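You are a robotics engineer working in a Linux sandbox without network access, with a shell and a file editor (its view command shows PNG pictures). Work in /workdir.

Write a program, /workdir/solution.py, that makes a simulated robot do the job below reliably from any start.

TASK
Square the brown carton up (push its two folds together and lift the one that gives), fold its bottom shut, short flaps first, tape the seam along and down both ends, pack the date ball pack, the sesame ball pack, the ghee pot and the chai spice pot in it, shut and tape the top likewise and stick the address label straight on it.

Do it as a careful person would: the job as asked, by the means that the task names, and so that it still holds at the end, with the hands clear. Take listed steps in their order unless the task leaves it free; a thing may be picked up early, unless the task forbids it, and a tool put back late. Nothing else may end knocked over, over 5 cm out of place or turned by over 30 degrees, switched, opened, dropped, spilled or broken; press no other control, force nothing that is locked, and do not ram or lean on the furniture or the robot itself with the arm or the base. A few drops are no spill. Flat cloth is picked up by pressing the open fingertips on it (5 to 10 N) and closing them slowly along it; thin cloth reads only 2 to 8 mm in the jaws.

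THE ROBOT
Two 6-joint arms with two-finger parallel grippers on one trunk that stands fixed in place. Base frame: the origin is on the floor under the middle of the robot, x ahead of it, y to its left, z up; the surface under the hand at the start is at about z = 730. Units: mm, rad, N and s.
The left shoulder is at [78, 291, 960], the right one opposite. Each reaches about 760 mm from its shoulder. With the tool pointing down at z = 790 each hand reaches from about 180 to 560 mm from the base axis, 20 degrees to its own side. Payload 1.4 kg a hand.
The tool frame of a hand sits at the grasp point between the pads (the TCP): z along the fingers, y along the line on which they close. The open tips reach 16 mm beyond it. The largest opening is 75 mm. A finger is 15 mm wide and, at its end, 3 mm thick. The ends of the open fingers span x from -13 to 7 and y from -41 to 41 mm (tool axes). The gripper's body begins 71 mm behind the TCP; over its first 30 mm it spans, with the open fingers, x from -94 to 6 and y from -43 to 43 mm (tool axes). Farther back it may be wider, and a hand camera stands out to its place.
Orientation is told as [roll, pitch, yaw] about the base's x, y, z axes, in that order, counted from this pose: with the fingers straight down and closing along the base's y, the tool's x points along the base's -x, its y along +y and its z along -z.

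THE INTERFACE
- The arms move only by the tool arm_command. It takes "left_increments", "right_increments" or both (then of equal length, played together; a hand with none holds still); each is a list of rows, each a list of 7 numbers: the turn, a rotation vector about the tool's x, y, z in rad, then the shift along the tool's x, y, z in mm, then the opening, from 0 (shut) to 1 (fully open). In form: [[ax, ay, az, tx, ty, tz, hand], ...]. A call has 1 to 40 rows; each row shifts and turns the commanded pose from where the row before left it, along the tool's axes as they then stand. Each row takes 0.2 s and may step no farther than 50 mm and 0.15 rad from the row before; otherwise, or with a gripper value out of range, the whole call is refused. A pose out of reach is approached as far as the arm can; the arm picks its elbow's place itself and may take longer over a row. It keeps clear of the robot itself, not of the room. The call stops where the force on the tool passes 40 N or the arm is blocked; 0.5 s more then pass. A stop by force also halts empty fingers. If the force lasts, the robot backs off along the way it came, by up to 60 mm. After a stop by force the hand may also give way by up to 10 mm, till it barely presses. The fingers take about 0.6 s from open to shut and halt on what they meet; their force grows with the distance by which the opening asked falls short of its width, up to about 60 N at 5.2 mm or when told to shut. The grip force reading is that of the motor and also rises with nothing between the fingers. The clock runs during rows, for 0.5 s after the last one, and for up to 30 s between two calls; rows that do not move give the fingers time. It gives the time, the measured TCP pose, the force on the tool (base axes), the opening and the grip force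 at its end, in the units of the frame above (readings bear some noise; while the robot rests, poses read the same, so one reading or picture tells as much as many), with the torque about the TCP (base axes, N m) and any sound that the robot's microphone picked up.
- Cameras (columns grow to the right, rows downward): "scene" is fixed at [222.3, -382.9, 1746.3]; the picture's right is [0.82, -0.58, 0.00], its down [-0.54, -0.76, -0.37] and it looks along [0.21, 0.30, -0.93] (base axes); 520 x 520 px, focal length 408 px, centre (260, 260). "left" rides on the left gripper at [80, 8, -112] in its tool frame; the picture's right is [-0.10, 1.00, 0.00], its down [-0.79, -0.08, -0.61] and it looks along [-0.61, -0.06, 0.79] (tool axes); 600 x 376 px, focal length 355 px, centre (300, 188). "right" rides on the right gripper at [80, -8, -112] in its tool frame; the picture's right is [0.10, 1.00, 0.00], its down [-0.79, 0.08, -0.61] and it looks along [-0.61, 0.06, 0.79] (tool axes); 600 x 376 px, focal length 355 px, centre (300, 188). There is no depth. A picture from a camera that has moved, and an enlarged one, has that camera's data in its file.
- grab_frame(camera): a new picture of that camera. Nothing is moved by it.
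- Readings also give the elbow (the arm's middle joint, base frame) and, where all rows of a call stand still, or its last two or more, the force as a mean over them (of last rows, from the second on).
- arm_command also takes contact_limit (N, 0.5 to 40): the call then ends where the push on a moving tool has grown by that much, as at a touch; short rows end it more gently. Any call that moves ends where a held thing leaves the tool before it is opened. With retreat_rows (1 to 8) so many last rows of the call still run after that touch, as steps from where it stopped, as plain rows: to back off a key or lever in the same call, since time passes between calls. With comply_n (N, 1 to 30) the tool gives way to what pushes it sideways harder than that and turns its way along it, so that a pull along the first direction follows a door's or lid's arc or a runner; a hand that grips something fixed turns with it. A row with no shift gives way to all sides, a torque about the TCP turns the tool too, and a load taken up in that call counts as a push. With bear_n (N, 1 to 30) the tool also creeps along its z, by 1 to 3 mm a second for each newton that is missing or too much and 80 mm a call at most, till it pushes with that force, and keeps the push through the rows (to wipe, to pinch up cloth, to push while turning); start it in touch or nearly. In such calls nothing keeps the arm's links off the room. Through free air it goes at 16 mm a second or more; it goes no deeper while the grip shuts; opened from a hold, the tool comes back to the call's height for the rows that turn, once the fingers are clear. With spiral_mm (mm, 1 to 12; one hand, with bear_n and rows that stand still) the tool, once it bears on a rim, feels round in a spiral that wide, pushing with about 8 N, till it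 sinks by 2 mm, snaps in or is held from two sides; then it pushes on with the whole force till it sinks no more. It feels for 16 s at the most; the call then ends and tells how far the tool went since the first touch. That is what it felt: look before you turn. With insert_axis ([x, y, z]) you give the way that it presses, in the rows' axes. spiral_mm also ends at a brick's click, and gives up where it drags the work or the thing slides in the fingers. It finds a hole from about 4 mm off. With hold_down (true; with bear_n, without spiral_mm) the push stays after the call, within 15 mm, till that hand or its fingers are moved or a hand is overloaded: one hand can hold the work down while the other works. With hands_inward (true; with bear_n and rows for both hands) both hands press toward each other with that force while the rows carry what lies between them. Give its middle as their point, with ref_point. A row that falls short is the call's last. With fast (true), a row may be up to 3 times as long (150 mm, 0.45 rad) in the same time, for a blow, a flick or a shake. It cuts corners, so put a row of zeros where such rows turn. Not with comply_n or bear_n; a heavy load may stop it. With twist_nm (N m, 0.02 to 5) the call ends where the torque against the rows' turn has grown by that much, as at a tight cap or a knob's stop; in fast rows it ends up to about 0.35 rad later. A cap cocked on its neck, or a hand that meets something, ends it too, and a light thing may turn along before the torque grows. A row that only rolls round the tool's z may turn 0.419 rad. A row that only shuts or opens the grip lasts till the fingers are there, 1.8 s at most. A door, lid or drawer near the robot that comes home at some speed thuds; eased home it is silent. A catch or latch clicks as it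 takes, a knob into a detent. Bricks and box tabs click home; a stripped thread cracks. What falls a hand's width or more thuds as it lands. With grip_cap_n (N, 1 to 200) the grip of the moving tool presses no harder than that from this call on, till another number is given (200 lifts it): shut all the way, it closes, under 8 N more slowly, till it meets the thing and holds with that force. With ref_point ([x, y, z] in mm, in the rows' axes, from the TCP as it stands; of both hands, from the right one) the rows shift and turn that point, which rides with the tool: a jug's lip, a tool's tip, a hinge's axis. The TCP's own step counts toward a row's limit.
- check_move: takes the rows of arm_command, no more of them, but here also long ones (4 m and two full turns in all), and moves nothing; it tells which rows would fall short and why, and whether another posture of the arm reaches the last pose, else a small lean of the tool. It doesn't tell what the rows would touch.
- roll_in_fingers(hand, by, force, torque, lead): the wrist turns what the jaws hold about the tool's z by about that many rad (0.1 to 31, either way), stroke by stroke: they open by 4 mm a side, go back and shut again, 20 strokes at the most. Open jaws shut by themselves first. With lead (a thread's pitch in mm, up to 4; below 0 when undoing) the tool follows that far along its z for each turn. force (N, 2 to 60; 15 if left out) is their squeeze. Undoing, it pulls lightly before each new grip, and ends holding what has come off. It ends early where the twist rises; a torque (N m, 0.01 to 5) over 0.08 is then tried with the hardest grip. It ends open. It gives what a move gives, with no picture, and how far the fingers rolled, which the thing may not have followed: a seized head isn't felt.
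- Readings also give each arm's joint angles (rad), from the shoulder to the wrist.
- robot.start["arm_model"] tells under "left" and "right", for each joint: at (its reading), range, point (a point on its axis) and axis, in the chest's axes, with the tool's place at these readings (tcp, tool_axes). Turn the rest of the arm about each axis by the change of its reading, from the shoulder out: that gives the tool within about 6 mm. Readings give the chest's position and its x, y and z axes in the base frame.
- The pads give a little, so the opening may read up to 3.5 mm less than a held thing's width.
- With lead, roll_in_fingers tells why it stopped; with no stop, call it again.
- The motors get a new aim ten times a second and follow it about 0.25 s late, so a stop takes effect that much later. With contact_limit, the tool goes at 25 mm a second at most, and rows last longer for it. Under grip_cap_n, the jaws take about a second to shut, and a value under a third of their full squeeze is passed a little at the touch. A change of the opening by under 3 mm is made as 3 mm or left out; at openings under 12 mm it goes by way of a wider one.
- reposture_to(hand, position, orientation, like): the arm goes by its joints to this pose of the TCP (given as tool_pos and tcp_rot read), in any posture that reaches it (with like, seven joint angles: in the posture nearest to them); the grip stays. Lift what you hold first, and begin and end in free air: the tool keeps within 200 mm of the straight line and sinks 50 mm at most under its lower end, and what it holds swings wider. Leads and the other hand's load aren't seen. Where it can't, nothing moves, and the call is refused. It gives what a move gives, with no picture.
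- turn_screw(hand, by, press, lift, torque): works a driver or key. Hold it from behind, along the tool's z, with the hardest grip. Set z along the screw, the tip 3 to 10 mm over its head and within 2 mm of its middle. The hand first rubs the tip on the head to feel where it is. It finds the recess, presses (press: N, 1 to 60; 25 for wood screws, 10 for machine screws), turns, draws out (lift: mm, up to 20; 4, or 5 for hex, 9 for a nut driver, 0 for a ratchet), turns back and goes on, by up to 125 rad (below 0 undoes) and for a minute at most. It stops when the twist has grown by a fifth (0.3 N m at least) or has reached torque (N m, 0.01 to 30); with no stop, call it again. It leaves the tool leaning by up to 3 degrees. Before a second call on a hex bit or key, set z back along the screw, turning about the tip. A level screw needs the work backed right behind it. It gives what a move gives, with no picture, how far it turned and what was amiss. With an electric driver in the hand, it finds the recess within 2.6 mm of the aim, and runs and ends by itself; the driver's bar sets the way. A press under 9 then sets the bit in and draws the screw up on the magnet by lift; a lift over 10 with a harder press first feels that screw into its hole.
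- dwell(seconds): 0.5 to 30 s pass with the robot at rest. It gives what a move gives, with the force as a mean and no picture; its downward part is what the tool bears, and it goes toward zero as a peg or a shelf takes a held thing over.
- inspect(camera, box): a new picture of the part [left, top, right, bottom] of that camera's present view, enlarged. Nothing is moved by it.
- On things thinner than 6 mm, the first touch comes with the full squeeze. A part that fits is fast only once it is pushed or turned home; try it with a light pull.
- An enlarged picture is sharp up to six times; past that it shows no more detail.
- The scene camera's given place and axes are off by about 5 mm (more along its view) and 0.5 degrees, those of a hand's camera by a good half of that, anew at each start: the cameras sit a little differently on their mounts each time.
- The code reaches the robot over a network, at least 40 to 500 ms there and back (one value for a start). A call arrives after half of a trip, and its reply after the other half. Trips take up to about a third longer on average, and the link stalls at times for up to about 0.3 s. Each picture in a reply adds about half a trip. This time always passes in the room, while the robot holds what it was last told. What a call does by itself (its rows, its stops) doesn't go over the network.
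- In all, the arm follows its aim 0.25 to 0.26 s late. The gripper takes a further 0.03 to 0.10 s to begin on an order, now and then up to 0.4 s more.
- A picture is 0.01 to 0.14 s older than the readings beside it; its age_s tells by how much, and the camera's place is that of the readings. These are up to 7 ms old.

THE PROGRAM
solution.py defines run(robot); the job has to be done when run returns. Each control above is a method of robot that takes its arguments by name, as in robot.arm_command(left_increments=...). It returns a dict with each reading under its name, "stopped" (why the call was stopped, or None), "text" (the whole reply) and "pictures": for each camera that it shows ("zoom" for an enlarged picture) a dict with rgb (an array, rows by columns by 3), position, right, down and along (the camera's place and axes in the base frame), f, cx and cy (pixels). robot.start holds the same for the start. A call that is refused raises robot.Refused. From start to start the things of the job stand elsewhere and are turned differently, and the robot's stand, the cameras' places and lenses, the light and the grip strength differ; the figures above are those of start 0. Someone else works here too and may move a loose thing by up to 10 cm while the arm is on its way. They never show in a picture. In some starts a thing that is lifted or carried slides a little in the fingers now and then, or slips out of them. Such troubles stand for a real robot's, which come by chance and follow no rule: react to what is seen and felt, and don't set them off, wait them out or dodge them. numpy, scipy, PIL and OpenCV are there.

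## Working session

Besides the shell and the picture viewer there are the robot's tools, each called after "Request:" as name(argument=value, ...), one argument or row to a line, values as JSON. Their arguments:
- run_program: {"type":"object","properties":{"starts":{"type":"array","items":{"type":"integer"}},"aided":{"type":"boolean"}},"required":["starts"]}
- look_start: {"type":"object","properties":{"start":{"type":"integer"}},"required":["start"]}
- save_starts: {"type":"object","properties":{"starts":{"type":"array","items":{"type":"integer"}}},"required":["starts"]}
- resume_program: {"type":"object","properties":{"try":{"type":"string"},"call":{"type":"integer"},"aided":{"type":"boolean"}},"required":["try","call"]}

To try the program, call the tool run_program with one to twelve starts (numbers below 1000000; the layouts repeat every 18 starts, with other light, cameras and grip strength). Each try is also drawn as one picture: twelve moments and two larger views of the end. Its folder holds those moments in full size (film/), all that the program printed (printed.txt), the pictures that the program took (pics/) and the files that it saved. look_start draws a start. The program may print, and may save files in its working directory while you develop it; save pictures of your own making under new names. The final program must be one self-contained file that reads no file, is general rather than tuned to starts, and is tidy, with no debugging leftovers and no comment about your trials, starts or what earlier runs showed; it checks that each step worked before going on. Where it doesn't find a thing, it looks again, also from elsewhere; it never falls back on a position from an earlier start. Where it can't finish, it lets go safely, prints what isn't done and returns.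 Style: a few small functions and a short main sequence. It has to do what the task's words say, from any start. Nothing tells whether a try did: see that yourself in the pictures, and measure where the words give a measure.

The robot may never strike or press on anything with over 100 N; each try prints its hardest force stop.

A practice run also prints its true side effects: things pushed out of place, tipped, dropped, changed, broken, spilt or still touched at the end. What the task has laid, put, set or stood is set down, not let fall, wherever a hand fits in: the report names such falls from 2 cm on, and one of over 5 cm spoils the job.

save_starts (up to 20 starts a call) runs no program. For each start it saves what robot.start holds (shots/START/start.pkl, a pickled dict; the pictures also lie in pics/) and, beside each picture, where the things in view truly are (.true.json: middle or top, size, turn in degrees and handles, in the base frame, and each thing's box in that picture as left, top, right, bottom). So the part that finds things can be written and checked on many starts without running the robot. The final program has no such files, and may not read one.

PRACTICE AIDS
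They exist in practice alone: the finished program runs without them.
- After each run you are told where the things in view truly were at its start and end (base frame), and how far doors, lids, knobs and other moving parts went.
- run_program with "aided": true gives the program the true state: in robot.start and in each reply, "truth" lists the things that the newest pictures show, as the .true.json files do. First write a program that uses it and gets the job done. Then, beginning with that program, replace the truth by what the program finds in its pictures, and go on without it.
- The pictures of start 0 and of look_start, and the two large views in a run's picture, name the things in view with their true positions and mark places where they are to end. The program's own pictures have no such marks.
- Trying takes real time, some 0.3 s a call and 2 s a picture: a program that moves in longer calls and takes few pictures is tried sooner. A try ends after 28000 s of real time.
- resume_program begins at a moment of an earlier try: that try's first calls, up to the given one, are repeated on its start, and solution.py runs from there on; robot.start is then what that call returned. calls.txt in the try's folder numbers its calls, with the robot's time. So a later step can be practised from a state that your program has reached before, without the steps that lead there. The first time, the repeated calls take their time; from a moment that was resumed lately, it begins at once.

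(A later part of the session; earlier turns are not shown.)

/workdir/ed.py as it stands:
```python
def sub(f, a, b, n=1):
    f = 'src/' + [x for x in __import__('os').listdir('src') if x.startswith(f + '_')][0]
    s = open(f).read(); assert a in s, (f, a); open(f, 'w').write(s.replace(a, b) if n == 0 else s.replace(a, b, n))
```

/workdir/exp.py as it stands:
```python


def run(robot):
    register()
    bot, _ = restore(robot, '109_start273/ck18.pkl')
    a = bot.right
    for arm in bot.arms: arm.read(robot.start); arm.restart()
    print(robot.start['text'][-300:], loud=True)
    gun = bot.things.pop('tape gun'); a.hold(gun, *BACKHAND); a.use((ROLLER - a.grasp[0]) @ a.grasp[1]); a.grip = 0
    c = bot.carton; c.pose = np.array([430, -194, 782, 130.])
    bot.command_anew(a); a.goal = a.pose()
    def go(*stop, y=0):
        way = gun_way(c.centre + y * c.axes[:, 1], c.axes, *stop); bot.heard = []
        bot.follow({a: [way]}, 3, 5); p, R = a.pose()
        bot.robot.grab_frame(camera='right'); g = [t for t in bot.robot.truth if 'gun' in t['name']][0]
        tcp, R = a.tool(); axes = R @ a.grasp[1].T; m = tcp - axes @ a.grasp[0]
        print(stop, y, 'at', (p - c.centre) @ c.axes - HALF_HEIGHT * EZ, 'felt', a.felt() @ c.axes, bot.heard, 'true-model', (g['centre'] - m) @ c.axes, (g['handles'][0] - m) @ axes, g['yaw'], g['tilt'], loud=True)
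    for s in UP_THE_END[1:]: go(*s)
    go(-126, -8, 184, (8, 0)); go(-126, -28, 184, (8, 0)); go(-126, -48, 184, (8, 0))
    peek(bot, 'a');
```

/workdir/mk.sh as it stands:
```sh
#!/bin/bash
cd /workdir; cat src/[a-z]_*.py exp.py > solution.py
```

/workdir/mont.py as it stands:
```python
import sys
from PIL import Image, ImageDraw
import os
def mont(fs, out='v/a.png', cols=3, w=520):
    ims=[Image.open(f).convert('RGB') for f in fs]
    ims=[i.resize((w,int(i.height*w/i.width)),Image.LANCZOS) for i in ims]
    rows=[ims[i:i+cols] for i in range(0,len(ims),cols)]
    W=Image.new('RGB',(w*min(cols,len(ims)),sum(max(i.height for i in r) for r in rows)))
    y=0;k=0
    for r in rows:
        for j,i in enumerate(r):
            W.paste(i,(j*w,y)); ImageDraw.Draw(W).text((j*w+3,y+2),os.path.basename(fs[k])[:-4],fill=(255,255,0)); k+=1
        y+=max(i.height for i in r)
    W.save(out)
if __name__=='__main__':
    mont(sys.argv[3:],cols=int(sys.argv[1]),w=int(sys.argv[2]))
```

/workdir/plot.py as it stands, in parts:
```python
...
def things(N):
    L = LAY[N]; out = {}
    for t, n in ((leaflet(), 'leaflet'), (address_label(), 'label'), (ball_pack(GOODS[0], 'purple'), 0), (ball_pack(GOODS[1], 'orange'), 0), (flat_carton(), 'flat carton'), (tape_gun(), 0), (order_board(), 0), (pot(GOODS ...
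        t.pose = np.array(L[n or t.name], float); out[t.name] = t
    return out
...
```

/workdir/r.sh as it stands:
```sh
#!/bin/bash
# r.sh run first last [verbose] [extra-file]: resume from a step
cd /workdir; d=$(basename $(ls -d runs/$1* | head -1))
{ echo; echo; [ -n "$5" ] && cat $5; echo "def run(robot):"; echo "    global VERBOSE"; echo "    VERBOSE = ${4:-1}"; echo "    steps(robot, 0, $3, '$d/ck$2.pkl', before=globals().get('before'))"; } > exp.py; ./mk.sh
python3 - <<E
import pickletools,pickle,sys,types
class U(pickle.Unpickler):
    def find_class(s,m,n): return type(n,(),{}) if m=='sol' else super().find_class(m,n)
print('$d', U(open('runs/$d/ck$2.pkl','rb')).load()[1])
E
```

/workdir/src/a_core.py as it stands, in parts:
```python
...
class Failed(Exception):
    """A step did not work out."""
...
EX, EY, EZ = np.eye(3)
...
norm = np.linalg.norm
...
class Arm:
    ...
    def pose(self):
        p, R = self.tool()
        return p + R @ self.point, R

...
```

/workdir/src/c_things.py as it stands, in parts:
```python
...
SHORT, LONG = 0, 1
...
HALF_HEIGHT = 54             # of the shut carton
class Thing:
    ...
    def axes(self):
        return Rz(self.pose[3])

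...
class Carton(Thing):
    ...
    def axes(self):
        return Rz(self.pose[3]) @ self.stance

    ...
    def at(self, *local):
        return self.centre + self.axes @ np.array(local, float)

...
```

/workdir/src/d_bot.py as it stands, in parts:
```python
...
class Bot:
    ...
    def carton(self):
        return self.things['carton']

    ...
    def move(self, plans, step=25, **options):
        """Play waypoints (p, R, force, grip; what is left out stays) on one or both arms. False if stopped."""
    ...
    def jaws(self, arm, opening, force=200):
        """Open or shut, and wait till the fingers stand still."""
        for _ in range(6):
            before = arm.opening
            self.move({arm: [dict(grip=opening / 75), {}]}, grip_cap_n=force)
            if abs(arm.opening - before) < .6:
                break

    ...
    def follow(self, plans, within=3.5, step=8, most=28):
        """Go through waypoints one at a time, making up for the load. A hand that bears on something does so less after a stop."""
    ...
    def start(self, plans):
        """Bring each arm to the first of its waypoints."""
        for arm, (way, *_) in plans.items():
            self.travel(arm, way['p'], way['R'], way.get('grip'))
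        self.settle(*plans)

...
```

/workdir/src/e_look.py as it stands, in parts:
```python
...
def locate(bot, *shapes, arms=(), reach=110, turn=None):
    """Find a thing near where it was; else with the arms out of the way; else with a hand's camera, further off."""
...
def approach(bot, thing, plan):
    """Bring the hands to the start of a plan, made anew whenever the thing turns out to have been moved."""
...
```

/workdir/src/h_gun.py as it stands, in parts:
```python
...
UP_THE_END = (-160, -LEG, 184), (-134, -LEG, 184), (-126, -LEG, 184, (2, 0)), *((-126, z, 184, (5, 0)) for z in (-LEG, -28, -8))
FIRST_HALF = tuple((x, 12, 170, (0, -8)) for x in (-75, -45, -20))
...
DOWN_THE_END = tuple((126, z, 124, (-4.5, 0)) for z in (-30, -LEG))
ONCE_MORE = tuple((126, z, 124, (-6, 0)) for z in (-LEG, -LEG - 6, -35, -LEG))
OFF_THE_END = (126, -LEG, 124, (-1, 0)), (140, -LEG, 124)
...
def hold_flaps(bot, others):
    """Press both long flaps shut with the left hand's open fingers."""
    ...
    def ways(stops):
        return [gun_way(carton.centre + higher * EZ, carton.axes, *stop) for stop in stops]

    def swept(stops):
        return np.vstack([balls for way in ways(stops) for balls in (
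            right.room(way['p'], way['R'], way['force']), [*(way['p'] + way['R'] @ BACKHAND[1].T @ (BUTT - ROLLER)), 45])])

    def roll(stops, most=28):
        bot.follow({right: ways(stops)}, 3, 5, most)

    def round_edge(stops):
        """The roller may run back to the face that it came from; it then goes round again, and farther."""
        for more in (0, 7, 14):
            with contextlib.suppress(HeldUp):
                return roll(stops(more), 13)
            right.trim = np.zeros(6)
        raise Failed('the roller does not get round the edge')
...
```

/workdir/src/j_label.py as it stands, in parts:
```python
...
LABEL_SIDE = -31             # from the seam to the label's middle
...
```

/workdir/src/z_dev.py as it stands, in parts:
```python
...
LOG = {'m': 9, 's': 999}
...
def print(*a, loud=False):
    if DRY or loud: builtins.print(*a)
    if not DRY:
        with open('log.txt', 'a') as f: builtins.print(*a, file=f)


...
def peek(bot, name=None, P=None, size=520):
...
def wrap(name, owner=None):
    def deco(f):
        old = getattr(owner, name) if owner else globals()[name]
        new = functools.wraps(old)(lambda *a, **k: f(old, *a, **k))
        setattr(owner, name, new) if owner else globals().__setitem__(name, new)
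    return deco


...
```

View /workdir/v/a.png

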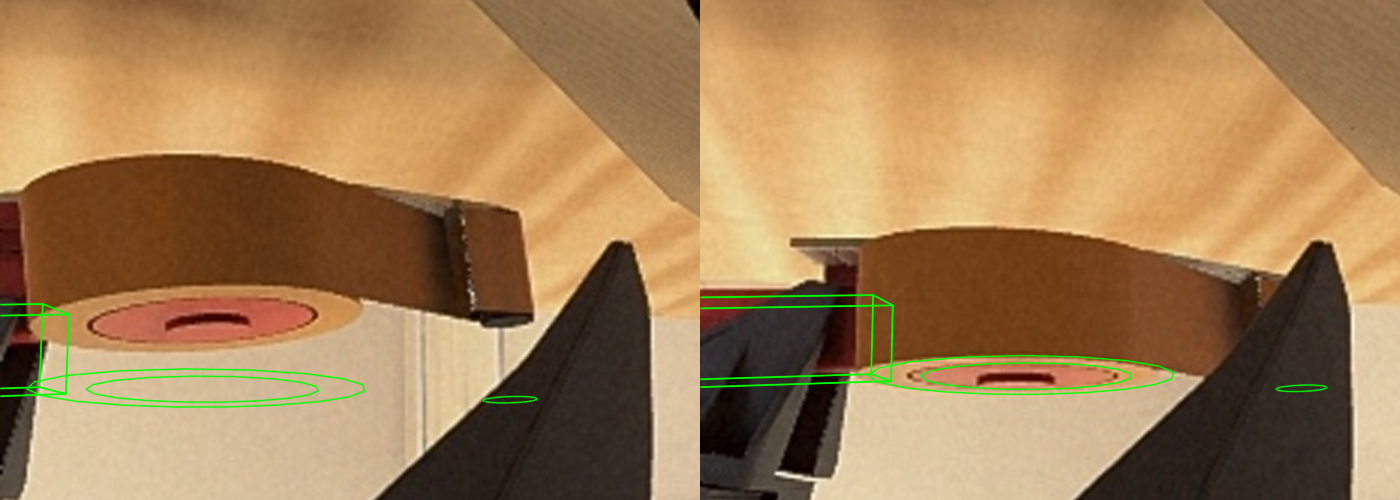

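```bash
cd /workdir && python3 - <<'E'
import glob,re
for f in sorted(glob.glob('runs/10[1239]_*/log.txt')):
    for l in open(f):
        if l.startswith('  tape '):
            ev=[(m[0],int(m[1]),int(m[2])) for m in re.findall(r'([RS]+)(-?\d+),(-?\d+)',l)]
            n=lambda c: sum(s.count('R') for s,x,z in ev if c(x,z))
            print(f[5:17], n(lambda x,z:x<-110 and z<0), n(lambda x,z:-115<x<-10 and z>=0), n(lambda x,z:-10<=x<112 and z>=0), n(lambda x,z:x>110), 'S', [(x,z) for s,x,z in ev if 'S' in s], '| near', [z for s,x,z in ev if x<-110 and z<0], 'far', [z for s,x,z in ev if x>110 and 'R' in s])
E
```

```text
101_start203 3 4 7 3 S [(220, -5)] | near [-45, -35, -8] far [-13, -29, -50]
101_start203 3 4 6 2 S [(220, -4)] | near [-45, -34, -8] far [-15, -28]
101_start203 3 5 6 0 S [] | near [-43, -39, -16] far []
101_start217 3 4 7 3 S [(220, -5)] | near [-48, -33, -9] far [-13, -30, -49]
101_start217 3 4 7 3 S [(220, -6)] | near [-47, -30, -10] far [-16, -31, -50]
101_start219 4 3 7 3 S [(218, -7)] | near [-50, -33, -3] far [-16, -31, -51]
101_start219 3 4 7 3 S [(220, -7)] | near [-48, -31, -8] far [-17, -32, -52]
101_start221 3 4 7 3 S [(219, 1)] | near [-47, -34, -12] far [-8, -26, -43]
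101_start221 3 4 7 3 S [(220, -5)] | near [-48, -31, -9] far [-13, -31, -49]
101_start225 3 3 7 3 S [(219, -6)] | near [-47, -32, -12] far [-15, -31, -52]
101_start232 3 4 6 3 S [(221, -4)] | near [-50, -34, -7] far [-11, -25, -46]
101_start232 3 4 6 3 S [(222, -5)] | near [-47, -32, -8] far [-14, -30, -52]
102_start203 3 4 7 3 S [(219, -10)] | near [-48, -35, -8] far [-17, -31, -53]
102_start203 3 4 7 4 S [(220, -7)] | near [-47, -33, -10] far [-29, -52, -39, -45]
102_start234 3 4 7 3 S [(219, -5)] | near [-47, -32, -9] far [-13, -28, -45]
102_start234 3 4 7 3 S [(219, -3)] | near [-48, -31, -9] far [-11, -27, -46]
102_start236 3 3 7 3 S [(219, -6)] | near [-48, -32, -9] far [-13, -30, -49]
102_start236 3 3 6 3 S [(220, -6)] | near [-48, -32, -9] far [-15, -32, -51]
102_start240 3 4 7 3 S [(221, -4)] | near [-49, -32, -9] far [-13, -27, -46]
102_start240 3 4 7 3 S [(219, -3)] | near [-48, -31, -7] far [-12, -27, -46]
102_start241 3 6 7 3 S [(-101, 6), (219, -7)] | near [-48, -30, -12] far [-15, -32, -52]
102_start241 1 5 6 3 S [(-58, 4), (-104, 7), (221, -9)] | near [-47] far [-16, -33, -52]
102_start243 3 4 7 3 S [(219, -2)] | near [-50, -31, -7] far [-10, -28, -48]
102_start243 3 4 6 3 S [(220, -4)] | near [-48, -33, -9] far [-11, -31, -48]
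102_start248 3 5 6 3 S [(-52, 6), (-101, 7), (219, -7)] | near [-49, -34, -4] far [-16, -29, -52]
102_start248 3 3 7 3 S [(219, -7)] | near [-46, -32, -9] far [-16, -32, -51]
102_start250 3 3 7 3 S [(220, -6)] | near [-46, -33, -8] far [-9, -34, -50]
102_start251 3 4 7 3 S [(219, -4)] | near [-49, -33, -9] far [-12, -29, -47]
103_start245 3 4 7 1 S [(193, -35)] | near [-48, -34, -9] far [-16]
103_start245 3 4 7 3 S [(218, -5)] | near [-47, -33, -7] far [-15, -30, -50]
103_start250 4 0 0 0 S [] | near [-46, -32, -11, -26] far []
103_start250 3 4 7 5 S [(-197, -15), (220, -7)] | near [-15, -47, -31, -8] far [-13, -30, -52, -46, -49]
103_start250 3 0 0 0 S [] | near [-47, -32, -10] far []
103_start250 3 4 6 3 S [(-194, 27), (220, -5)] | near [-46, -34, -8] far [-13, -31, -49]
103_start251 3 3 7 3 S [(221, -4)] | near [-47, -31, -11] far [-12, -28, -47]
103_start251 3 4 7 0 S [] | near [-47, -30, -10] far []
103_start251 3 4 5 2 S [(-115, 258), (224, 8)] | near [-46, -34, -9] far [8, -35]
103_start253 3 4 7 3 S [(219, -6)] | near [-47, -33, -10] far [-15, -31, -52]
103_start253 3 4 7 3 S [(218, -1)] | near [-49, -31, -9] far [-11, -28, -47]
103_start254 3 4 7 3 S [(220, -5)] | near [-49, -33, -10] far [-14, -29, -47]
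103_start254 3 4 7 3 S [(220, -3)] | near [-48, -33, -8] far [-12, -32, -48]
103_start255 3 4 7 3 S [(220, -6)] | near [-50, -34, -9] far [-12, -28, -50]
103_start255 3 4 7 3 S [(219, -5)] | near [-47, -32, -9] far [-14, -32, -49]
103_start257 3 5 6 0 S [(79, 37)] | near [-45, -31, -8] far []
103_start257 2 7 6 1 S [(-56, 11)] | near [-32, -16] far [-12]
103_start258 3 3 7 3 S [(220, -5)] | near [-49, -35, -9] far [-11, -30, -50]
103_start258 3 4 6 3 S [(220, -4)] | near [-48, -32, -10] far [-14, -31, -51]
103_start260 3 4 7 1 S [(195, -32)] | near [-48, -33, -9] far [-14]
103_start260 3 4 7 3 S [(220, -4)] | near [-48, -31, -10] far [-12, -30, -48]
109_start271 3 4 7 3 S [(220, -7)] | near [-48, -33, -11] far [-15, -31, -49]
109_start271 3 4 7 3 S [(220, -5)] | near [-48, -31, -9] far [-14, -32, -49]
109_start273 3 4 7 3 S [(219, -5)] | near [-49, -34, -9] far [-15, -31, -50]
109_start273 3 4 7 3 S [(220, -6)] | near [-48, -31, -9] far [-15, -31, -51]
109_start275 0 0 0 2 S [(220, -1)] | near [] far [-10, -47]
109_start277 3 4 7 4 S [(218, -8)] | near [-49, -34, -10] far [-31, -49, -44, -48]
109_start277 3 4 7 3 S [(221, -7)] | near [-47, -32, -9] far [-14, -32, -51]
109_start278 3 4 7 3 S [(218, -7)] | near [-48, -32, -7] far [-17, -30, -50]
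109_start278 3 3 7 3 S [(218, -6)] | near [-48, -33, -8] far [-16, -32, -50]
109_start280 3 4 7 3 S [(220, -5)] | near [-48, -34, -10] far [-13, -29, -48]
109_start280 3 4 7 3 S [(220, -6)] | near [-47, -32, -9] far [-15, -31, -49]
109_start282 3 4 7 3 S [(219, -3)] | near [-49, -34, -10] far [-14, -30, -47]
109_start282 3 4 5 3 S [(220, -1)] | near [-49, -32, -9] far [-13, -28, -47]
109_start283 3 4 7 3 S [(220, -4)] | near [-49, -34, -9] far [-14, -28, -49]
109_start283 3 4 6 3 S [(221, -3)] | near [-48, -30, -10] far [-13, -28, -48]
109_start285 3 4 7 5 S [(220, -5)] | near [-49, -34, -10] far [-15, -29, -50, -40, -46]
109_start285 3 4 6 3 S [(220, -4)] | near [-48, -32, -11] far [-14, -30, -49]
109_start286 3 4 7 3 S [(222, -7)] | near [-46, -33, -8] far [-14, -30, -51]
109_start286 3 4 7 3 S [(218, -4)] | near [-47, -32, -10] far [-13, -29, -48]
109_start287 3 4 7 3 S [(220, -7)] | near [-48, -33, -9] far [-15, -31, -50]
109_start287 3 4 7 3 S [(219, -7)] | near [-48, -30, -10] far [-15, -30, -51]
```

```bash
cd /workdir && grep -h "  tape " runs/109_start282/log.txt runs/109_start278/log.txt runs/109_start283/log.txt; python3 mont.py 3 520 runs/109_start282/s18.png runs/109_start278/s18.png runs/109_start283/s18.png runs/109_start282/s10.png runs/109_start286/s18.png runs/109_start285/s18.png
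```

```text
  tape  R-125,-49 R-124,-34 R-125,-10 R-99,11 R-82,12 R-40,11 R-24,11 RR15,11 R33,11 RR75,11 R97,11 R98,11 R128,-14 R127,-30 R128,-47 S219,-3
  tape  R-124,-49 R-123,-32 R-124,-9 R-98,12 R-78,12 R-46,12 R-17,12 RR16,12 R33,12 R78,11 R92,11 R131,-13 R130,-28 R130,-47 S220,-1
  tape  R-126,-48 R-127,-32 R-127,-7 R-99,9 R-86,8 R-41,9 R-26,9 RR13,9 R34,10 RR74,10 RR97,10 R124,-17 R125,-30 R124,-50 S218,-7
  tape  R-127,-48 R-128,-33 R-128,-8 R-130,0 R-87,9 R-44,9 R-21,9 RR15,10 R32,10 RR73,9 RR101,10 R123,-16 R123,-32 R123,-50 S218,-6
  tape  R-127,-49 R-126,-34 R-127,-9 R-100,11 R-83,13 R-41,11 R-28,11 RR17,11 R34,10 RR74,11 RR100,11 R127,-14 R127,-28 R127,-49 S220,-4
  tape  R-125,-48 R-126,-30 R-126,-10 R-100,11 R-78,10 R-42,11 R-20,11 RR15,11 R34,11 R76,11 R91,10 R110,9 R127,-13 R128,-28 R128,-48 S221,-3
```

View /workdir/v/a.png

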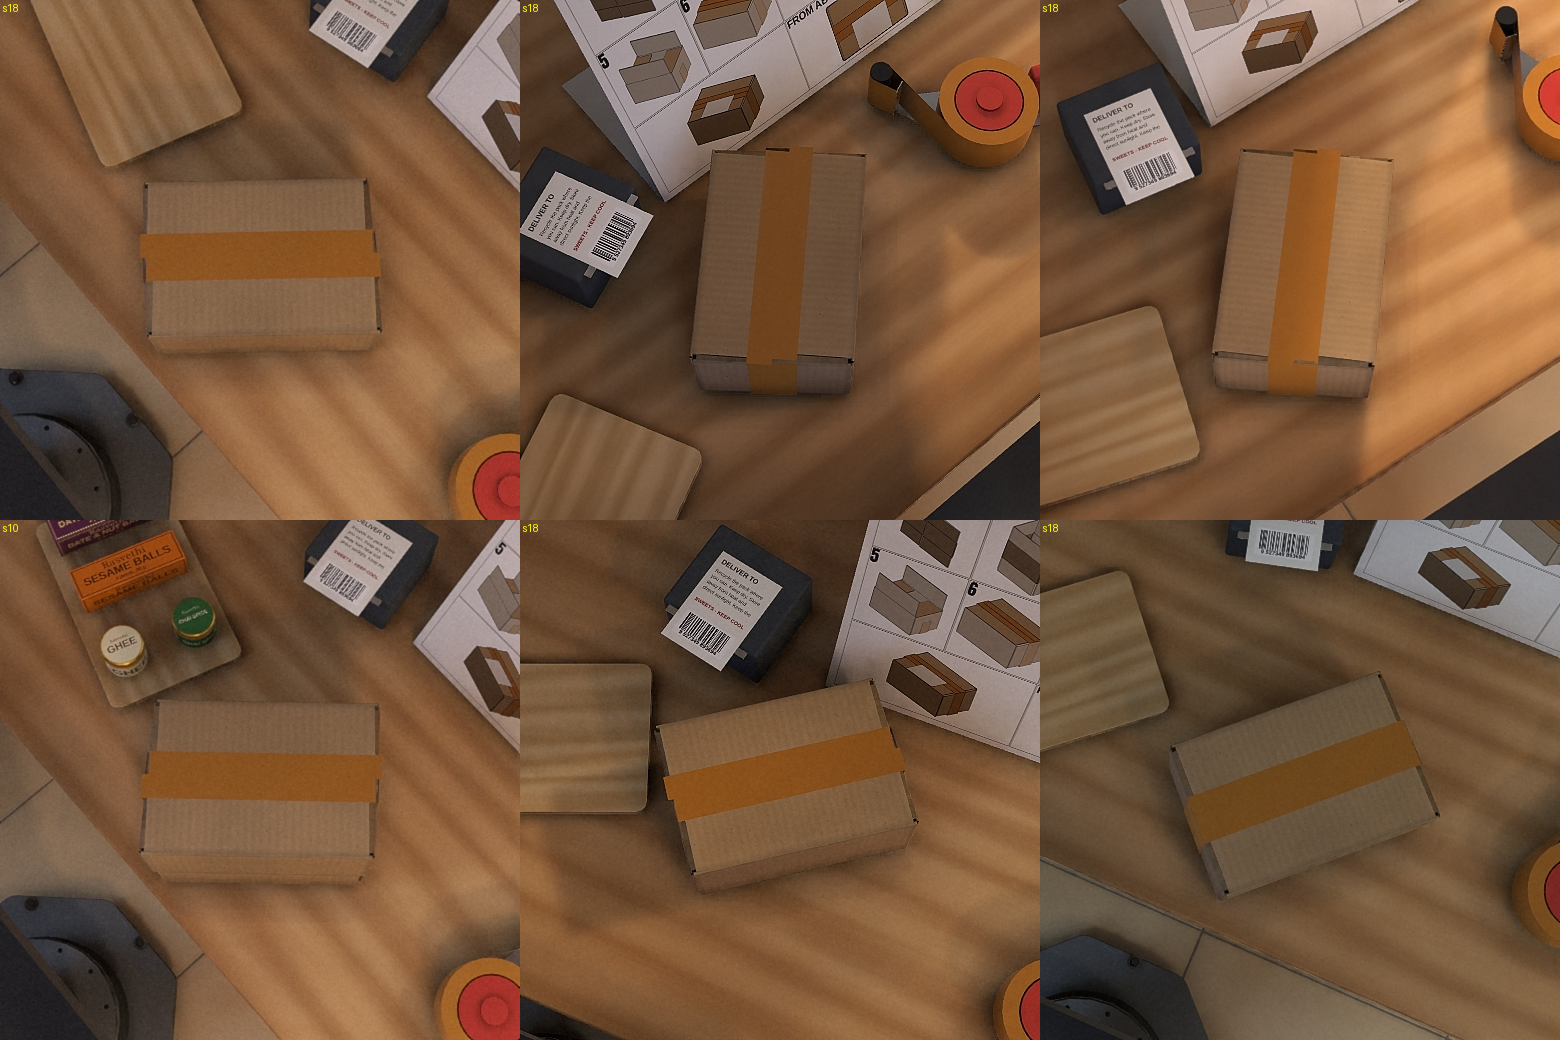

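```bash
cd /workdir && cat > e1.py <<'E'
from ed import sub
sub('h', '''        raise Failed('the roller does not get round the edge')
    bot.follow({left: approach(bot, carton, lambda: hold_flaps(bot, swept(FIRST_HALF[1:])))[left][1:]})
    carton.angles.update({(1, kind, side): 90 for kind in (SHORT, LONG) for side in (1, -1)})
    bot.start({right: ways(UP_THE_END)})
    bot.heard = []
    roll(UP_THE_END)
    round_edge(onto_top)
    roll(FIRST_HALF)
    higher''', '''        raise Failed('the roller does not get round the edge')

    def listen(least):
        """The tape rips off the roll only where it sticks; a gun that has slid in the fingers misses the seam."""
        if bot.heard.count('rip') < least:
            bot.go(right, 8, p=right.goal[0] + 50 * EZ, force=0)
            raise Failed('the tape is not heard to run')
        bot.heard = []
    bot.follow({left: approach(bot, carton, lambda: hold_flaps(bot, swept(FIRST_HALF[1:])))[left][1:]})
    bot.start({right: ways(UP_THE_END)})
    bot.heard = []
    roll(UP_THE_END)
    listen(3)
    round_edge(onto_top)
    roll(FIRST_HALF)
    listen(3)
    carton.angles.update({(1, kind, side): 90 for kind in (SHORT, LONG) for side in (1, -1)})
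    higher''')
sub('h', '''    rips = len(bot.heard)
    round_edge(onto_end)
    roll(DOWN_THE_END)
    roll(ONCE_MORE * (len(bot.heard) < rips + 3) + OFF_THE_END)
''', '''    listen(4)
    round_edge(onto_end)
    roll(DOWN_THE_END)
    roll(ONCE_MORE * (bot.heard.count('rip') < 3) + OFF_THE_END)
    listen(3)
''')
sub('h', '''    if bot.heard.count('rip') < 15 or bot.heard[-1] != 'snap':
        raise Failed('the tape was not heard to run all the way')''', '''    if 'snap' not in bot.heard:
        raise Failed('the tape was not heard to part')''')
sub('j', '''def dab(bot, spots):''', '''def pinch_label(bot, way, along):
    """Deeper than in the last try, if that missed it; but not so deep that the fingers shut on the feeder's bar."""
    for deeper in 4 * bot.tries - np.arange(0, 22, 7):
        bot.follow({bot.left: [dict(way, p=way['p'] + deeper * along)]}, 1.5)
        bot.jaws(bot.left, 0)
        if bot.left.opening < 1.2:
            return bot.left.goal[0]
        bot.jaws(bot.left, 75 * way['grip'])
    raise Failed('the fingers do not shut on the label alone')


def dab(bot, spots):''')
sub('j', '''    bot.follow({left: take[1:]}, 1.5)
    bot.go(left, grip=0)
    bot.move({left: [dict(p=take[-1]['p'] + h * EZ - d * label.axes[:, 0]) for''', '''    bot.follow({left: take[1:2]}, 1.5)
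    pinched = pinch_label(bot, take[2], label.axes[:, 0])
    bot.move({left: [dict(p=pinched + h * EZ - d * label.axes[:, 0]) for''')
sub('j', '''    label.pose = np.append(carton.at(0, LABEL_SIDE, HALF_HEIGHT), carton.pose[3])
    return locate(bot, label, reach=40).pose[3] - carton.pose[3]
''', '''    label.pose = place = np.append(carton.at(0, LABEL_SIDE, HALF_HEIGHT), carton.pose[3])
    miss = locate(bot, label, reach=40).pose - place
    if norm(miss[:2]) > 35:
        raise Failed('the label is not on the carton')
    return miss[3]
''')
sub('z', 'max() > 4.5', 'max() > 9')
sub('z', '''*([f'rips {bot.heard.count("rip")} snaps {bot.heard.count("snap")}'] if name.startswith('tape') else []))''', ')')
sub('z', '''    r = old(bot); print('  label turn', round(r, 1)); return r''', '''    r = old(bot); print('  label turn', round(r, 1), np.round((bot.things['label on the carton'].centre - bot.carton.centre) @ bot.carton.axes)); return r''')
E
python3 e1.py
sed -n '/^def pinch_label/,/^def find_label/p' src/j_label.py | head -20; ./r.sh 109_start282 20 21 1
```

```text
def pinch_label(bot, way, along):
    """Deeper than in the last try, if that missed it; but not so deep that the fingers shut on the feeder's bar."""
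    for deeper in 4 * bot.tries - np.arange(0, 22, 7):
        bot.follow({bot.left: [dict(way, p=way['p'] + deeper * along)]}, 1.5)
        bot.jaws(bot.left, 0)
        if bot.left.opening < 1.2:
            return bot.left.goal[0]
        bot.jaws(bot.left, 75 * way['grip'])
    raise Failed('the fingers do not shut on the label alone')


def dab(bot, spots):
    """Press the label on with the right fingertips, spot by spot; wiping would drag the carton along."""
    carton, right = bot.carton, bot.right
    right.use(TIP)
    ways = [dict(p=carton.at(x, LABEL_SIDE + y, HALF_HEIGHT + 1 + h), force=-f * EZ, bear=EZ * (f > 0), grip=0,
                 boxes=bot.boxes(), others=bot.other(right)) for x, y in spots for h, f in ((14, 0), (0, 8))]
    orient(right, ways, steady=30)
    bot.travel(right, ways[0]['p'] + 20 * EZ, ways[0]['R'], 0)
    for above, on in zip(ways[::2], ways[1::2]):
109_start282 996
```

Request:
resume_program(
  try="109_start282",
  call=996,
  aided=true,
)

```text
start 282: the program ran to its end; ended at 2085 s after 88 calls; force stops 0; side effects: none; picture: runs/115_start282/film.png
truly, at the start (base frame, mm): date ball pack middle [545.0, 310.0, 761.0], turned -17.0 degrees; brown carton inside top [459.0, -127.0, 808.0], turned -97.0 degrees; sesame ball pack middle [520.0, 229.0, 761.0], turned -17.0 degrees; ghee pot middle [448.0, 152.0, 763.0], turned -17.0 degrees; chai spice pot middle [534.0, 125.0, 761.0], turned -17.0 degrees; address label middle [716.0, 37.0, 805.0], turned -78.0 degrees; brown carton left bottom flap middle [423.0, -87.0, 738.0], turned to 0.0 degrees (shut 90.0, open 0.0); brown carton front bottom flap middle [415.0, -121.0, 732.0], turned to 0.0 degrees (shut 90.0, open 0.0); brown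 carton back bottom flap middle [396.0, -270.0, 741.0], turned to 0.0 degrees (shut 90.0, open 0.0); brown carton left wall middle [507.0, -97.0, 738.0], turned to 2.0 degrees (shut 90.0, open 0.0); brown carton back wall middle [484.0, -281.0, 741.0], turned to 178.0 degrees (shut 90.0, open 0.0); brown carton left top flap middle [591.0, -108.0, 738.0], turned to 0.0 degrees (shut 90.0, open 0.0); brown carton front top flap middle [591.0, -143.0, 732.0], turned to 0.0 degrees (shut 90.0, open 0.0); order board middle [515.0, 215.0, 736.0], turned -17.0 degrees
truly, at the end (base frame, mm): brown carton middle [490.0, -34.0, 782.0], turned -41.0 degrees; address label middle [462.0, -68.0, 835.0], turned -132.0 degrees; order board middle [515.0, 215.0, 736.0], turned -17.0 degrees; brown carton left wall middle [358.0, -20.0, 782.0], turned to 87.5 degrees (shut 90.0, open 0.0); brown carton left top flap middle [387.0, -44.0, 829.0], turned to 89.8 degrees (shut 90.0, open 0.0); brown carton front top flap middle [465.0, -63.0, 833.0], turned to 90.1 degrees (shut 90.0, open 0.0)
truly, parts that move: brown carton left bottom flap turns from 90 (shut) to 0 (open) degrees: 0 at the start, 0 to 0 on the way, 0 at the end; brown carton front bottom flap turns from 90 (shut) to 0 (open) degrees: 0 at the start, 0 to 0 on the way, 0 at the end; brown carton back bottom flap turns from 90 (shut) to 0 (open) degrees: 0 at the start, 0 to 0 on the way, 0 at the end; brown carton left wall turns from 90 (shut) to 0 (open) degrees: 2 at the start, 2 to 87.5 on the way, 87.5 at the end; brown carton back wall turns from 90 (shut) to 0 (open) degrees: 178 at the start, 92.5 to 178 on the way, 92.5 at the end; brown carton left top flap turns from 90 (shut) to 0 (open) degrees: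 0 at the start, 0 to 90 on the way, 89.8 at the end; brown carton front top flap turns from 90 (shut) to 0 (open) degrees: 0 at the start, 0 to 90.3 on the way, 90.1 at the end; brown carton right wall turns from 90 (shut) to 0 (open) degrees: 87.5 at the start, 87.5 to 87.5 on the way, 87.5 at the end
END 22 @ 1084
```

```bash
cd /workdir && cut -c1-200 runs/115_start282/log.txt | grep -v "^       [dsgc]"; grep -h "grip .* 0\.[0-9] \|label turn" runs/109*/log.txt | head -20; cat src/f_square.py
```

```text
  see 998 carton sure 1.9 [446 -91 782 139] moved [-1  4  0  0]
  T 998  c[441 -93 782] d[2 4 0] r[0 0 1] w87.5 up[90 ? ? 90] dn[? ? ? ?]
  see 1003 label sure 2.3 [722  40 805  12] moved [1 0 0 0] true-seen [-6 -3  0] -0
  grip 1009 3.1 tilt 84 az -33 yaw -122 e [ 0.6 -0.   3.3]
  grip 1016 0.1 tilt 84 az -33 yaw -122 e [ 1.  -0.1  9. ]
  see 1079 carton sure 1.9 [445 -96 782 137] moved [-1 -4  0 -3]
  T 1079  c[442 -92 782] d[4 0 0] r[0 0 3] w87.5 up[90 ? ? 90] dn[? ? ? ?]
       addre [  0 -32  53] y-2 t0
  see 1080 label  sure 3.9 [467 -67 836 139] moved [1 6 0 2]
  label turn 2.1 [  3. -36.  54.]
#20 stick the label on @996 t2080 cpu 14 m 0.17 s 8 g 22 
  T 1081 s20 c[442 -92 782] d[4 0 0] r[0 0 3] w87.5 up[90 ? ? 90] dn[? ? ? ?]
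       addre [  0 -32  53] y-2 t0
  see 1082 carton sure 1.9 [445 -94 782 139] moved [0 1 0 2]
  T 1082  c[442 -92 782] d[4 1 0] r[0 0 1] w87.5 up[90 ? ? 90] dn[? ? ? ?]
       addre [  0 -32  53] y-2 t0
  see 1083 label  sure 3.9 [467 -67 836 139] moved [2 4 0 0]
  label turn 0.0 [  2. -35.  54.]
#21 get the label straight @1081 t2080 cpu 2 m 9.00 s 999 g 999 
  T 1084 s21 c[442 -92 782] d[4 1 0] r[0 0 1] w87.5 up[90 ? ? 90] dn[? ? ? ?]
       addre [  0 -32  53] y-2 t0
END 22 @ 1084
  grip 95 21.8 tilt 45 az 10 yaw 10 e [ 0.5  0.7 -0.9]
  grip 474 21.8 tilt 14 az 21 yaw -159 e [ 0.1 -0.4 -0.6]
  grip 636 41.5 tilt 39 az 32 yaw 32 e [-0.3  0.4 -1.2]
  grip 673 41.3 tilt 39 az 32 yaw 32 e [-0.9  0.6 -1.7]
  grip 741 49.1 tilt 0 az 0 yaw 45 e [-0.7  0.7 -1. ]
  grip 773 49.0 tilt 0 az 0 yaw 60 e [-0.1  0.6 -0.8]
  grip 1060 21.8 tilt 45 az 22 yaw 22 e [ 0.3 -0.1 -0.1]
  label turn -0.4
  label turn -0.4
  grip 171 21.8 tilt 45 az -18 yaw -18 e [-1.1  0.5 -0.9]
  grip 464 21.8 tilt 14 az 20 yaw -160 e [ 0.8 -0.7  1.1]
  grip 690 41.2 tilt 25 az 12 yaw 12 e [-0.5  0.3 -1.5]
  grip 767 49.2 tilt 0 az 0 yaw 45 e [-1.4  0.1 -0.7]
  grip 994 21.8 tilt 14 az 20 yaw -160 e [-0.4  0.3 -1.3]
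  grip 1125 21.8 tilt 14 az 16 yaw -164 e [ 0.9 -0.4  0.1]
  grip 1225 21.8 tilt 45 az 14 yaw 14 e [ 0.2  0.2 -0. ]
  label turn 0.4
  label turn 0.4
  grip 144 21.8 tilt 45 az 1 yaw 1 e [0.4 0.1 0.1]
  grip 414 22.0 tilt 14 az 24 yaw -156 e [-0.   0.1 -0.4]


# ---------------------------------------------------------------- squaring and turning the carton

LYING = Rx(-90)              # the bottom flaps point at the robot
PINCH = 5
SPOTS = range(310, 500, 10), range(-330, -95, 10)          # where both hands reach the carton


def finger(side, opening):
    return TIP + [0, side * (opening / 2 + 1.5), 0]


def orient_pair(plans, steady=3):
    """Orient two hands that work at the same time, each out of the other's way."""
    first, second = plans
    for way, mate in zip(plans[first], plans[second]):
        home = unit(unit((shoulder(second.side) - mate['p']) * [1, 1, 0]) + EZ)
        way['others'] = [(*(mate['p'] + d * home), d / 4 - 15) for d in (30, 70, 120, 180)]
    for arm, other in ((first, second), (second, first), (first, second)):
        orient(arm, plans[arm], steady=steady)
        for way, mate in zip(plans[other], plans[arm]):
            way['others'] = arm.room(mate['p'], mate['R'], mate['force'], mate.get('grip'))
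    return plans


def squaring_ways(bot):
    """The left hand stands on the table and backs one fold. The right one presses the other toward it and leads it up and over.

    Each bears with a corner of a fingertip at the very height of its crease; higher or lower, the push holds the carton shut."""
    carton, (left, right) = bot.carton, bot.arms
    along, boxes, first = -carton.axes[:, 1], bot.boxes('carton', 'table'), carton.angle
    fold = np.append(carton.centre[:2], TABLE + 4) - 192 * along
    left.use([3, -6, 16])
    right.use([3, -20, 16])
    stops = [(19, 90, first, 0, 0), (19, 8, first, 0, 0), (12, 0, first, 0, 0), (4, 0, first, 0, 0), (0, 0, first, 1, 0), (0, 0, first, 6, 0)]
    stops += [(0, 0, *stop) for stop in ((8, 11, .3), (8, 25, .3), (10, 11, .5), (20, 11, 1.5), (32, 11, 2), (45, 9, 2), (58, 8, 2.5),
                                         (75, 10, 2), (86, 12, 2), *((a, 10, 1.5) for a in (95, 105, 115, 125, 130))) if stop[0] > first]
    stops += [(0, 0, *stop) for stop in ((120, 6, .8), (110, 5, .5), (100, 4, 0), (90, 3, 0))]
    plans, leans = {left: [], right: []}, np.arange(0, 31, 5)
    for off, height, angle, press, lift in stops:
        at, spoke = fold + height * EZ, arc(angle, along, EZ)
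        force = lift * arc(angle, EZ, -along) - press * spoke
        for arm, p, push, tilt in ((left, at, -.8 * (force @ along) * along - 16 * (height == 0) * EZ, -20),
                                   (right, at + (220 + off) * along + 150 * spoke + .4 * EZ, force, np.interp(angle, (35, 75), (20, 0)))):
            plans[arm].append(dict(p=p, force=push, bear=along * (press > 0), grip=(40 if arm is right else 6) / 75, boxes=boxes, angle=angle,
                                   cost=abs(leans - 5) / 30, turns=carton.axes @ Rx(tilt) @ Ry(-leans) @ DOWN))
    del plans[left][-9:]
    for arm, ways in plans.items():
        orient(arm, ways, steady=30)
    return plans


def feel_table(bot, plans):
    """Touch the table beside each fold, and correct the heights of the plans by it."""
    bot.follow({arm: ways[1:2] for arm, ways in plans.items()}, 2)
    for depth in range(4, 30, 4):
        bot.move({arm: [dict(p=ways[1]['p'] - depth * EZ, force=-4 * EZ, grip=ways[1]['grip'] * (1, 1.4)[arm is bot.right])]
                  for arm, ways in plans.items() if depth == 4 or arm.felt()[2] > -4}, 3)
    for arm, ways in plans.items():
        tcp, R = arm.tool()
        lowest = min((tcp + R @ (x, y * (arm.opening / 2 + 3), 16))[2] for x in (-9, 3) for y in (1, -1))
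        for way in ways:
            way['p'] = way['p'] + np.clip(lowest - TABLE, -12, 12) * EZ
    bot.move({arm: ways[1 + (arm is bot.left):][:1] for arm, ways in plans.items()}, 5)


def lead_fold(bot, plans, step=5):
    """Go on while the fold stays in the right hand's fingers."""
    if not bot.move(plans, step) or norm(bot.right.pose()[0] - bot.right.goal[0]) > 45:
        raise Failed('the fold slips from the fingers')
    return norm(bot.right.pose()[0] - bot.left.pose()[0])


def push_open(bot, higher):
    left, right = bot.arms
    plans = approach(bot, bot.carton, lambda: squaring_ways(bot))
    flat, along = bot.carton.angle == FLAT, -bot.carton.axes[:, 1]
    feel_table(bot, plans if flat else {left: plans[left]})
    for way in plans[right][:8]:
        way['p'] = way['p'] + higher * EZ
    bot.follow({right: plans[right][1 + flat:5]}, .7, 4)

    def go(first, last, step=5):
        return lead_fold(bot, {arm: ways[first:last] for arm, ways in plans.items()}, step)
    done = 5
    if flat:
        span, done = go(5, 7), 11
        go(7, 9, 25)
        if go(9, done) > span - 5:
            bot.move({arm: [ways[k] for k in (9, 6, 4, 2)] for arm, ways in plans.items()}, 5)
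            raise Failed('the fold does not give')
    for k in range(done, len(plans[left])):
        go(k, k + 1)
    bot.go(left, 6, p=left.goal[0] - 15 * along + 12 * EZ, force=0)
    bot.go(left, p=left.goal[0] - 45 * along + 110 * EZ)
    bot.park(left)
    for way in plans[right][-9:]:
        lead_fold(bot, {right: [way]})
    bot.go(right, 3, p=right.goal[0] + 25 * EZ + 15 * along, force=0)


def square(bot):
    """Creases spring back, so the carton is led far beyond square."""
    if bot.tries:
        read_tube(bot)
    if bot.carton.angle < 75:
        push_open(bot, (-.5, -2, 1, -.5, -3, 2.5)[bot.tries])
        withdraw(bot)
        read_tube(bot)
    tube = bot.carton
    if tube.angle < 75:
        raise Failed('it does not stay square')
    middle = tube.centre + tube.axes @ (75 * EY + 76 * arc(tube.angle, -EY, EZ))
    bot.things['carton'] = Carton([*middle[:2], tube.pose[3] + 90], LYING, 87.5, dict.fromkeys(FLAPS, 0))


def read_tube(bot):
    """Look into the carton's near end to see how far it is open."""
    tube, shapes = bot.carton, [Tube(angle) for angle in (86, 82, 90, 94, 78, *range(14, 75, 6), FLAT)]
    for shape in shapes:
        shape.pose = tube.pose
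    bot.travel(bot.right, np.r_[np.maximum(tube.centre[:2] + [-140, 60], [235, -205]), TABLE + 215], DOWN, 1)
    locate(bot, *shapes, arms=[bot.right], reach=70 + 25 * bot.tries, turn=20)


def crowding(bot, width, x, y, yaw):
    """How far other things reach into the room that a carton of this width needs at these spots."""
    rim = samples([(rectangle(0 * EZ, 114 * EX, width / 2 * EY), None)], 25)[0] @ Rz(yaw).transpose(0, 2, 1)
    return sum(np.maximum(r - gaps(np.dstack([rim[..., :2] + np.c_[x, y][:, None], 0 * rim[..., :2] + [TABLE + h, 0]]),
                                   bot.boxes('carton', 'table')).min(1), 0) for h, r in ((6, 15), (70, 35)))


def best_spot(bot, width, yaws, cost, nearest=405):
    """The spot (x, y, yaw) that leaves room around the carton and suits the left hand."""
    x, y, yaw = grid(*SPOTS, yaws)
    centres = np.column_stack([x, y, TABLE + 0 * x])
    cramped = 1.5 * np.maximum(nearest - x, 0) + 1000 * (x < nearest - 45) + 8 * crowding(bot, width, x, y, yaw)
    best = np.argmin(norm(centres - shoulder(1), axis=1) + cramped + cost(centres, yaw))
    return np.array([x[best], y[best], yaw[best]])


def detour(bot, width, start, goal):
    """The pose by way of which the carton slides to its goal without pushing anything."""
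    middle = (start + goal) / 2
    vias = np.vstack([middle, grid(*SPOTS, middle[2:3], middle[3:]).T])
    x, y, _, yaw = np.vstack([*np.linspace(start, vias, 6), *np.linspace(vias, goal, 6)]).T
    crowded = crowding(bot, width, x, y, yaw).reshape(12, -1)
    return vias[np.argmin(norm(vias - middle, axis=1) + 8 * np.maximum(crowded - crowded[[0, -1]].max(), 0).sum(0))]


def pinch_ways(bot, stops, room, twist):
    """A fingertip's corner on each end wall, so that the carton can swing between them. Stops: (middle, yaw, force)."""
    stops = [(*stops[0][:2], 0, 28), (*stops[0][:2], 0, 6), *((*stop, 0) for stop in stops), (*stops[-1][:2], 0, 26)]
    plans, flush, head_on = {}, np.maximum(.2 - abs(TURNS[:, 0, :2]).min(1), 0), np.maximum(abs(TURNS[:, 0, 2]) - .6, 0)
    for arm in bot.arms:
        arm.use(TIP)
        plans[arm] = []
        for middle, yaw, force, off in stops:
            out = arm.side * Rz(yaw)[:, 0]
            plans[arm].append(dict(p=middle + (114 + off) * out - arm.side * twist * EZ, force=-force * out, bear=out * (force > 0),
                                   grip=0, out=out, axes=Rz(yaw), turns=Rz(yaw) @ TURNS, cost=10 * flush + 3 * head_on,
                                   boxes=bot.boxes('carton') + [box(middle, (220, *room), Rz(yaw))]))
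    for way in itertools.chain(*orient_pair(plans, steady=40).values()):
        way['p'] = way['p'] + way['R'] @ (np.sign(way['out'] @ way['R']) * [6, 3, 0])
    return plans


def lead(bot, stops, room, twist=0):
    """Pinch the carton, the right finger higher by twice the twist, and lead it through the stops that its pose gives."""
    plans = approach(bot, bot.carton, lambda: pinch_ways(bot, stops(bot.carton), room, twist))
    bot.follow({arm: ways[1:2] for arm, ways in plans.items()}, 1.5)
    gain, spans = 1, []
    for pair in list(zip(*plans.values()))[2:-1]:
        held = bot.move({arm: [dict(way, force=gain * way['force'])] for arm, way in zip(plans, pair)}, 6)
        spans.append(norm(bot.left.pose()[0] - bot.right.pose()[0]))
        if not held or spans[-1] < spans[0] - 10:
            break
        torque, lever = np.vstack([arm.effort(-way['out']) for arm, way in zip(plans, pair)]).T
        gain = np.clip(gain + .6 * (1 - torque @ lever / (lever @ lever) / norm(pair[0]['force'])), .6, 1.5)
    for off in (1, 26):
        bot.move({arm: [dict(p=way['p'] + off * way['out'], force=0)] for arm, way in zip(plans, pair)}, 6)


def between(a, b, count, force=PINCH):
    return [(pose[:3], pose[3], force) for pose in np.linspace(a, b, count)]


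def drag(bot, spot, room=(160, 260), force=PINCH, twist=0):
    """Slide the carton over the table."""
    goal = bot.carton.like(spot=spot)

    def stops(carton):
        via, count = detour(bot, room[0], carton.pose, goal.pose), 2 + int(abs(spot[2] - carton.pose[3]) / 22)
        return between(carton.pose, via, count, force) + between(via, goal.pose, count, force)[1:]
    lead(bot, stops, room, twist)
    bot.things['carton'] = goal
    bot.park()


def lay_ready(bot):
    """Bring the lying carton to where both hands can work on it. A twisted pinch keeps it from falling flat again."""
    spot = best_spot(bot, 252, range(85, 126, 8), lambda centres, yaw: abs(yaw - 110))
    drag(bot, spot, (255, 160), twist=10 + 5 * bot.tries)
    if locate(bot, *(bot.carton.like(angle=angle) for angle in range(88, 40, -10)), reach=50, turn=15).angle < 75:
        raise Failed('it has gone out of square')


def stand_stops(bot, carton):
    """Lift the lying carton toward the end that is to be up, and set it down as it hangs."""
    (x, y, yaw), shut = bot.station, carton.angles[-1, LONG, 1] > 0
    offset, hang = (36, 88) if shut else (28, 154)
    start = np.append(carton.at(0, 0, offset), carton.pose[3])
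    over = np.array([x, y, TABLE + np.hypot(hang, 77) + 12, yaw])
    high = np.r_[carton.at(0, 0, offset - 15)[:2], over[2] + 5, start[3]]
    return between(start, high, 5) + between(high, over, 4)[1:] + [(np.array([x, y, TABLE + hang + h]), yaw, 4) for h in (12, -1)]


def turn_stops(bot, carton):
    """Lift the carton below and beside its middle: its shut end swings down, and lands on an edge."""
    x, y, yaw = bot.station
    start, side = np.append(carton.at(0, 16, 36), carton.pose[3]), Rz(yaw)[:, 1]
    edge = np.array([x, y, TABLE]) - 78 * side
    landing = [edge + 130 * arc(a, EZ, side) + h * EZ for a, h in ((8, 22), (12, -1), (24, -2), (36, -2), (46, -2))]
    high = start + [0, 0, 78, 0]
    return between(start, high, 5) + between(high, np.r_[landing[0][:2], high[2], yaw], 3)[1:] + [(p, yaw, PINCH) for p in landing]


def stand(bot):
    """Stand the carton at its station, with the end up that is to be shut."""
    before = bot.carton.stance
    lead(bot, functools.partial(turn_stops if before[2, 2] < -.5 else stand_stops, bot), (290, 290))
    shapes = [bot.carton.like(spot=bot.station, stance=stance) for stance in (np.eye(3), before, LYING, LYING.T)]
    bot.things['carton'] = shapes[0]
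    bot.park()
    if locate(bot, *shapes, reach=90) is not shapes[0]:
        raise Failed('it does not stand that way up')


def turn_over(bot):
    """From here on the top is the end that is being shut."""
    carton = bot.carton
    if carton.angles[1, LONG, 1]:
        bot.things['carton'] = carton.like(stance=Rx(180), angle=180 - carton.angle, angles={flap: 90 * (flap[0] < 0) for flap in FLAPS})
    stand(bot)


def bring(bot, spot, loose=1):
    """See to it that the standing carton is at a spot."""
    for slack in (loose, loose, 1.7 * loose):
        bot.park()
        miss = spot - locate(bot, bot.carton).pose[[0, 1, 3]]
        if norm(miss[:2]) < 18 * slack and abs(miss[2]) < 4 * slack:
            return
        drag(bot, spot + np.clip(miss, -3, 3), force=PINCH + len(bot.carton.contents))
    raise Failed('the carton does not go to its place')
```

```bash
cd /workdir && cat > x_miss.py <<'E'
MOST_TRIES = 6
@wrap('gun_way')
def _(old, centre, axes, x, z, pitch, push=(0, 0)):
    t = LOG['n']().tries
    off = (-30, -26 * (x > -110), -26 * (x > 0), -26 * (x > 105), 0, 0)[t]
    return old(centre + axes @ [0, off, 0], axes, x, z, pitch, push)
@wrap('withdraw')
def _(old, bot):
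    old(bot); peek(bot, f'w{bot.tries}')
E
./r.sh 109_start273 18 19 1 x_miss.py
```

```text
109_start273 961
```

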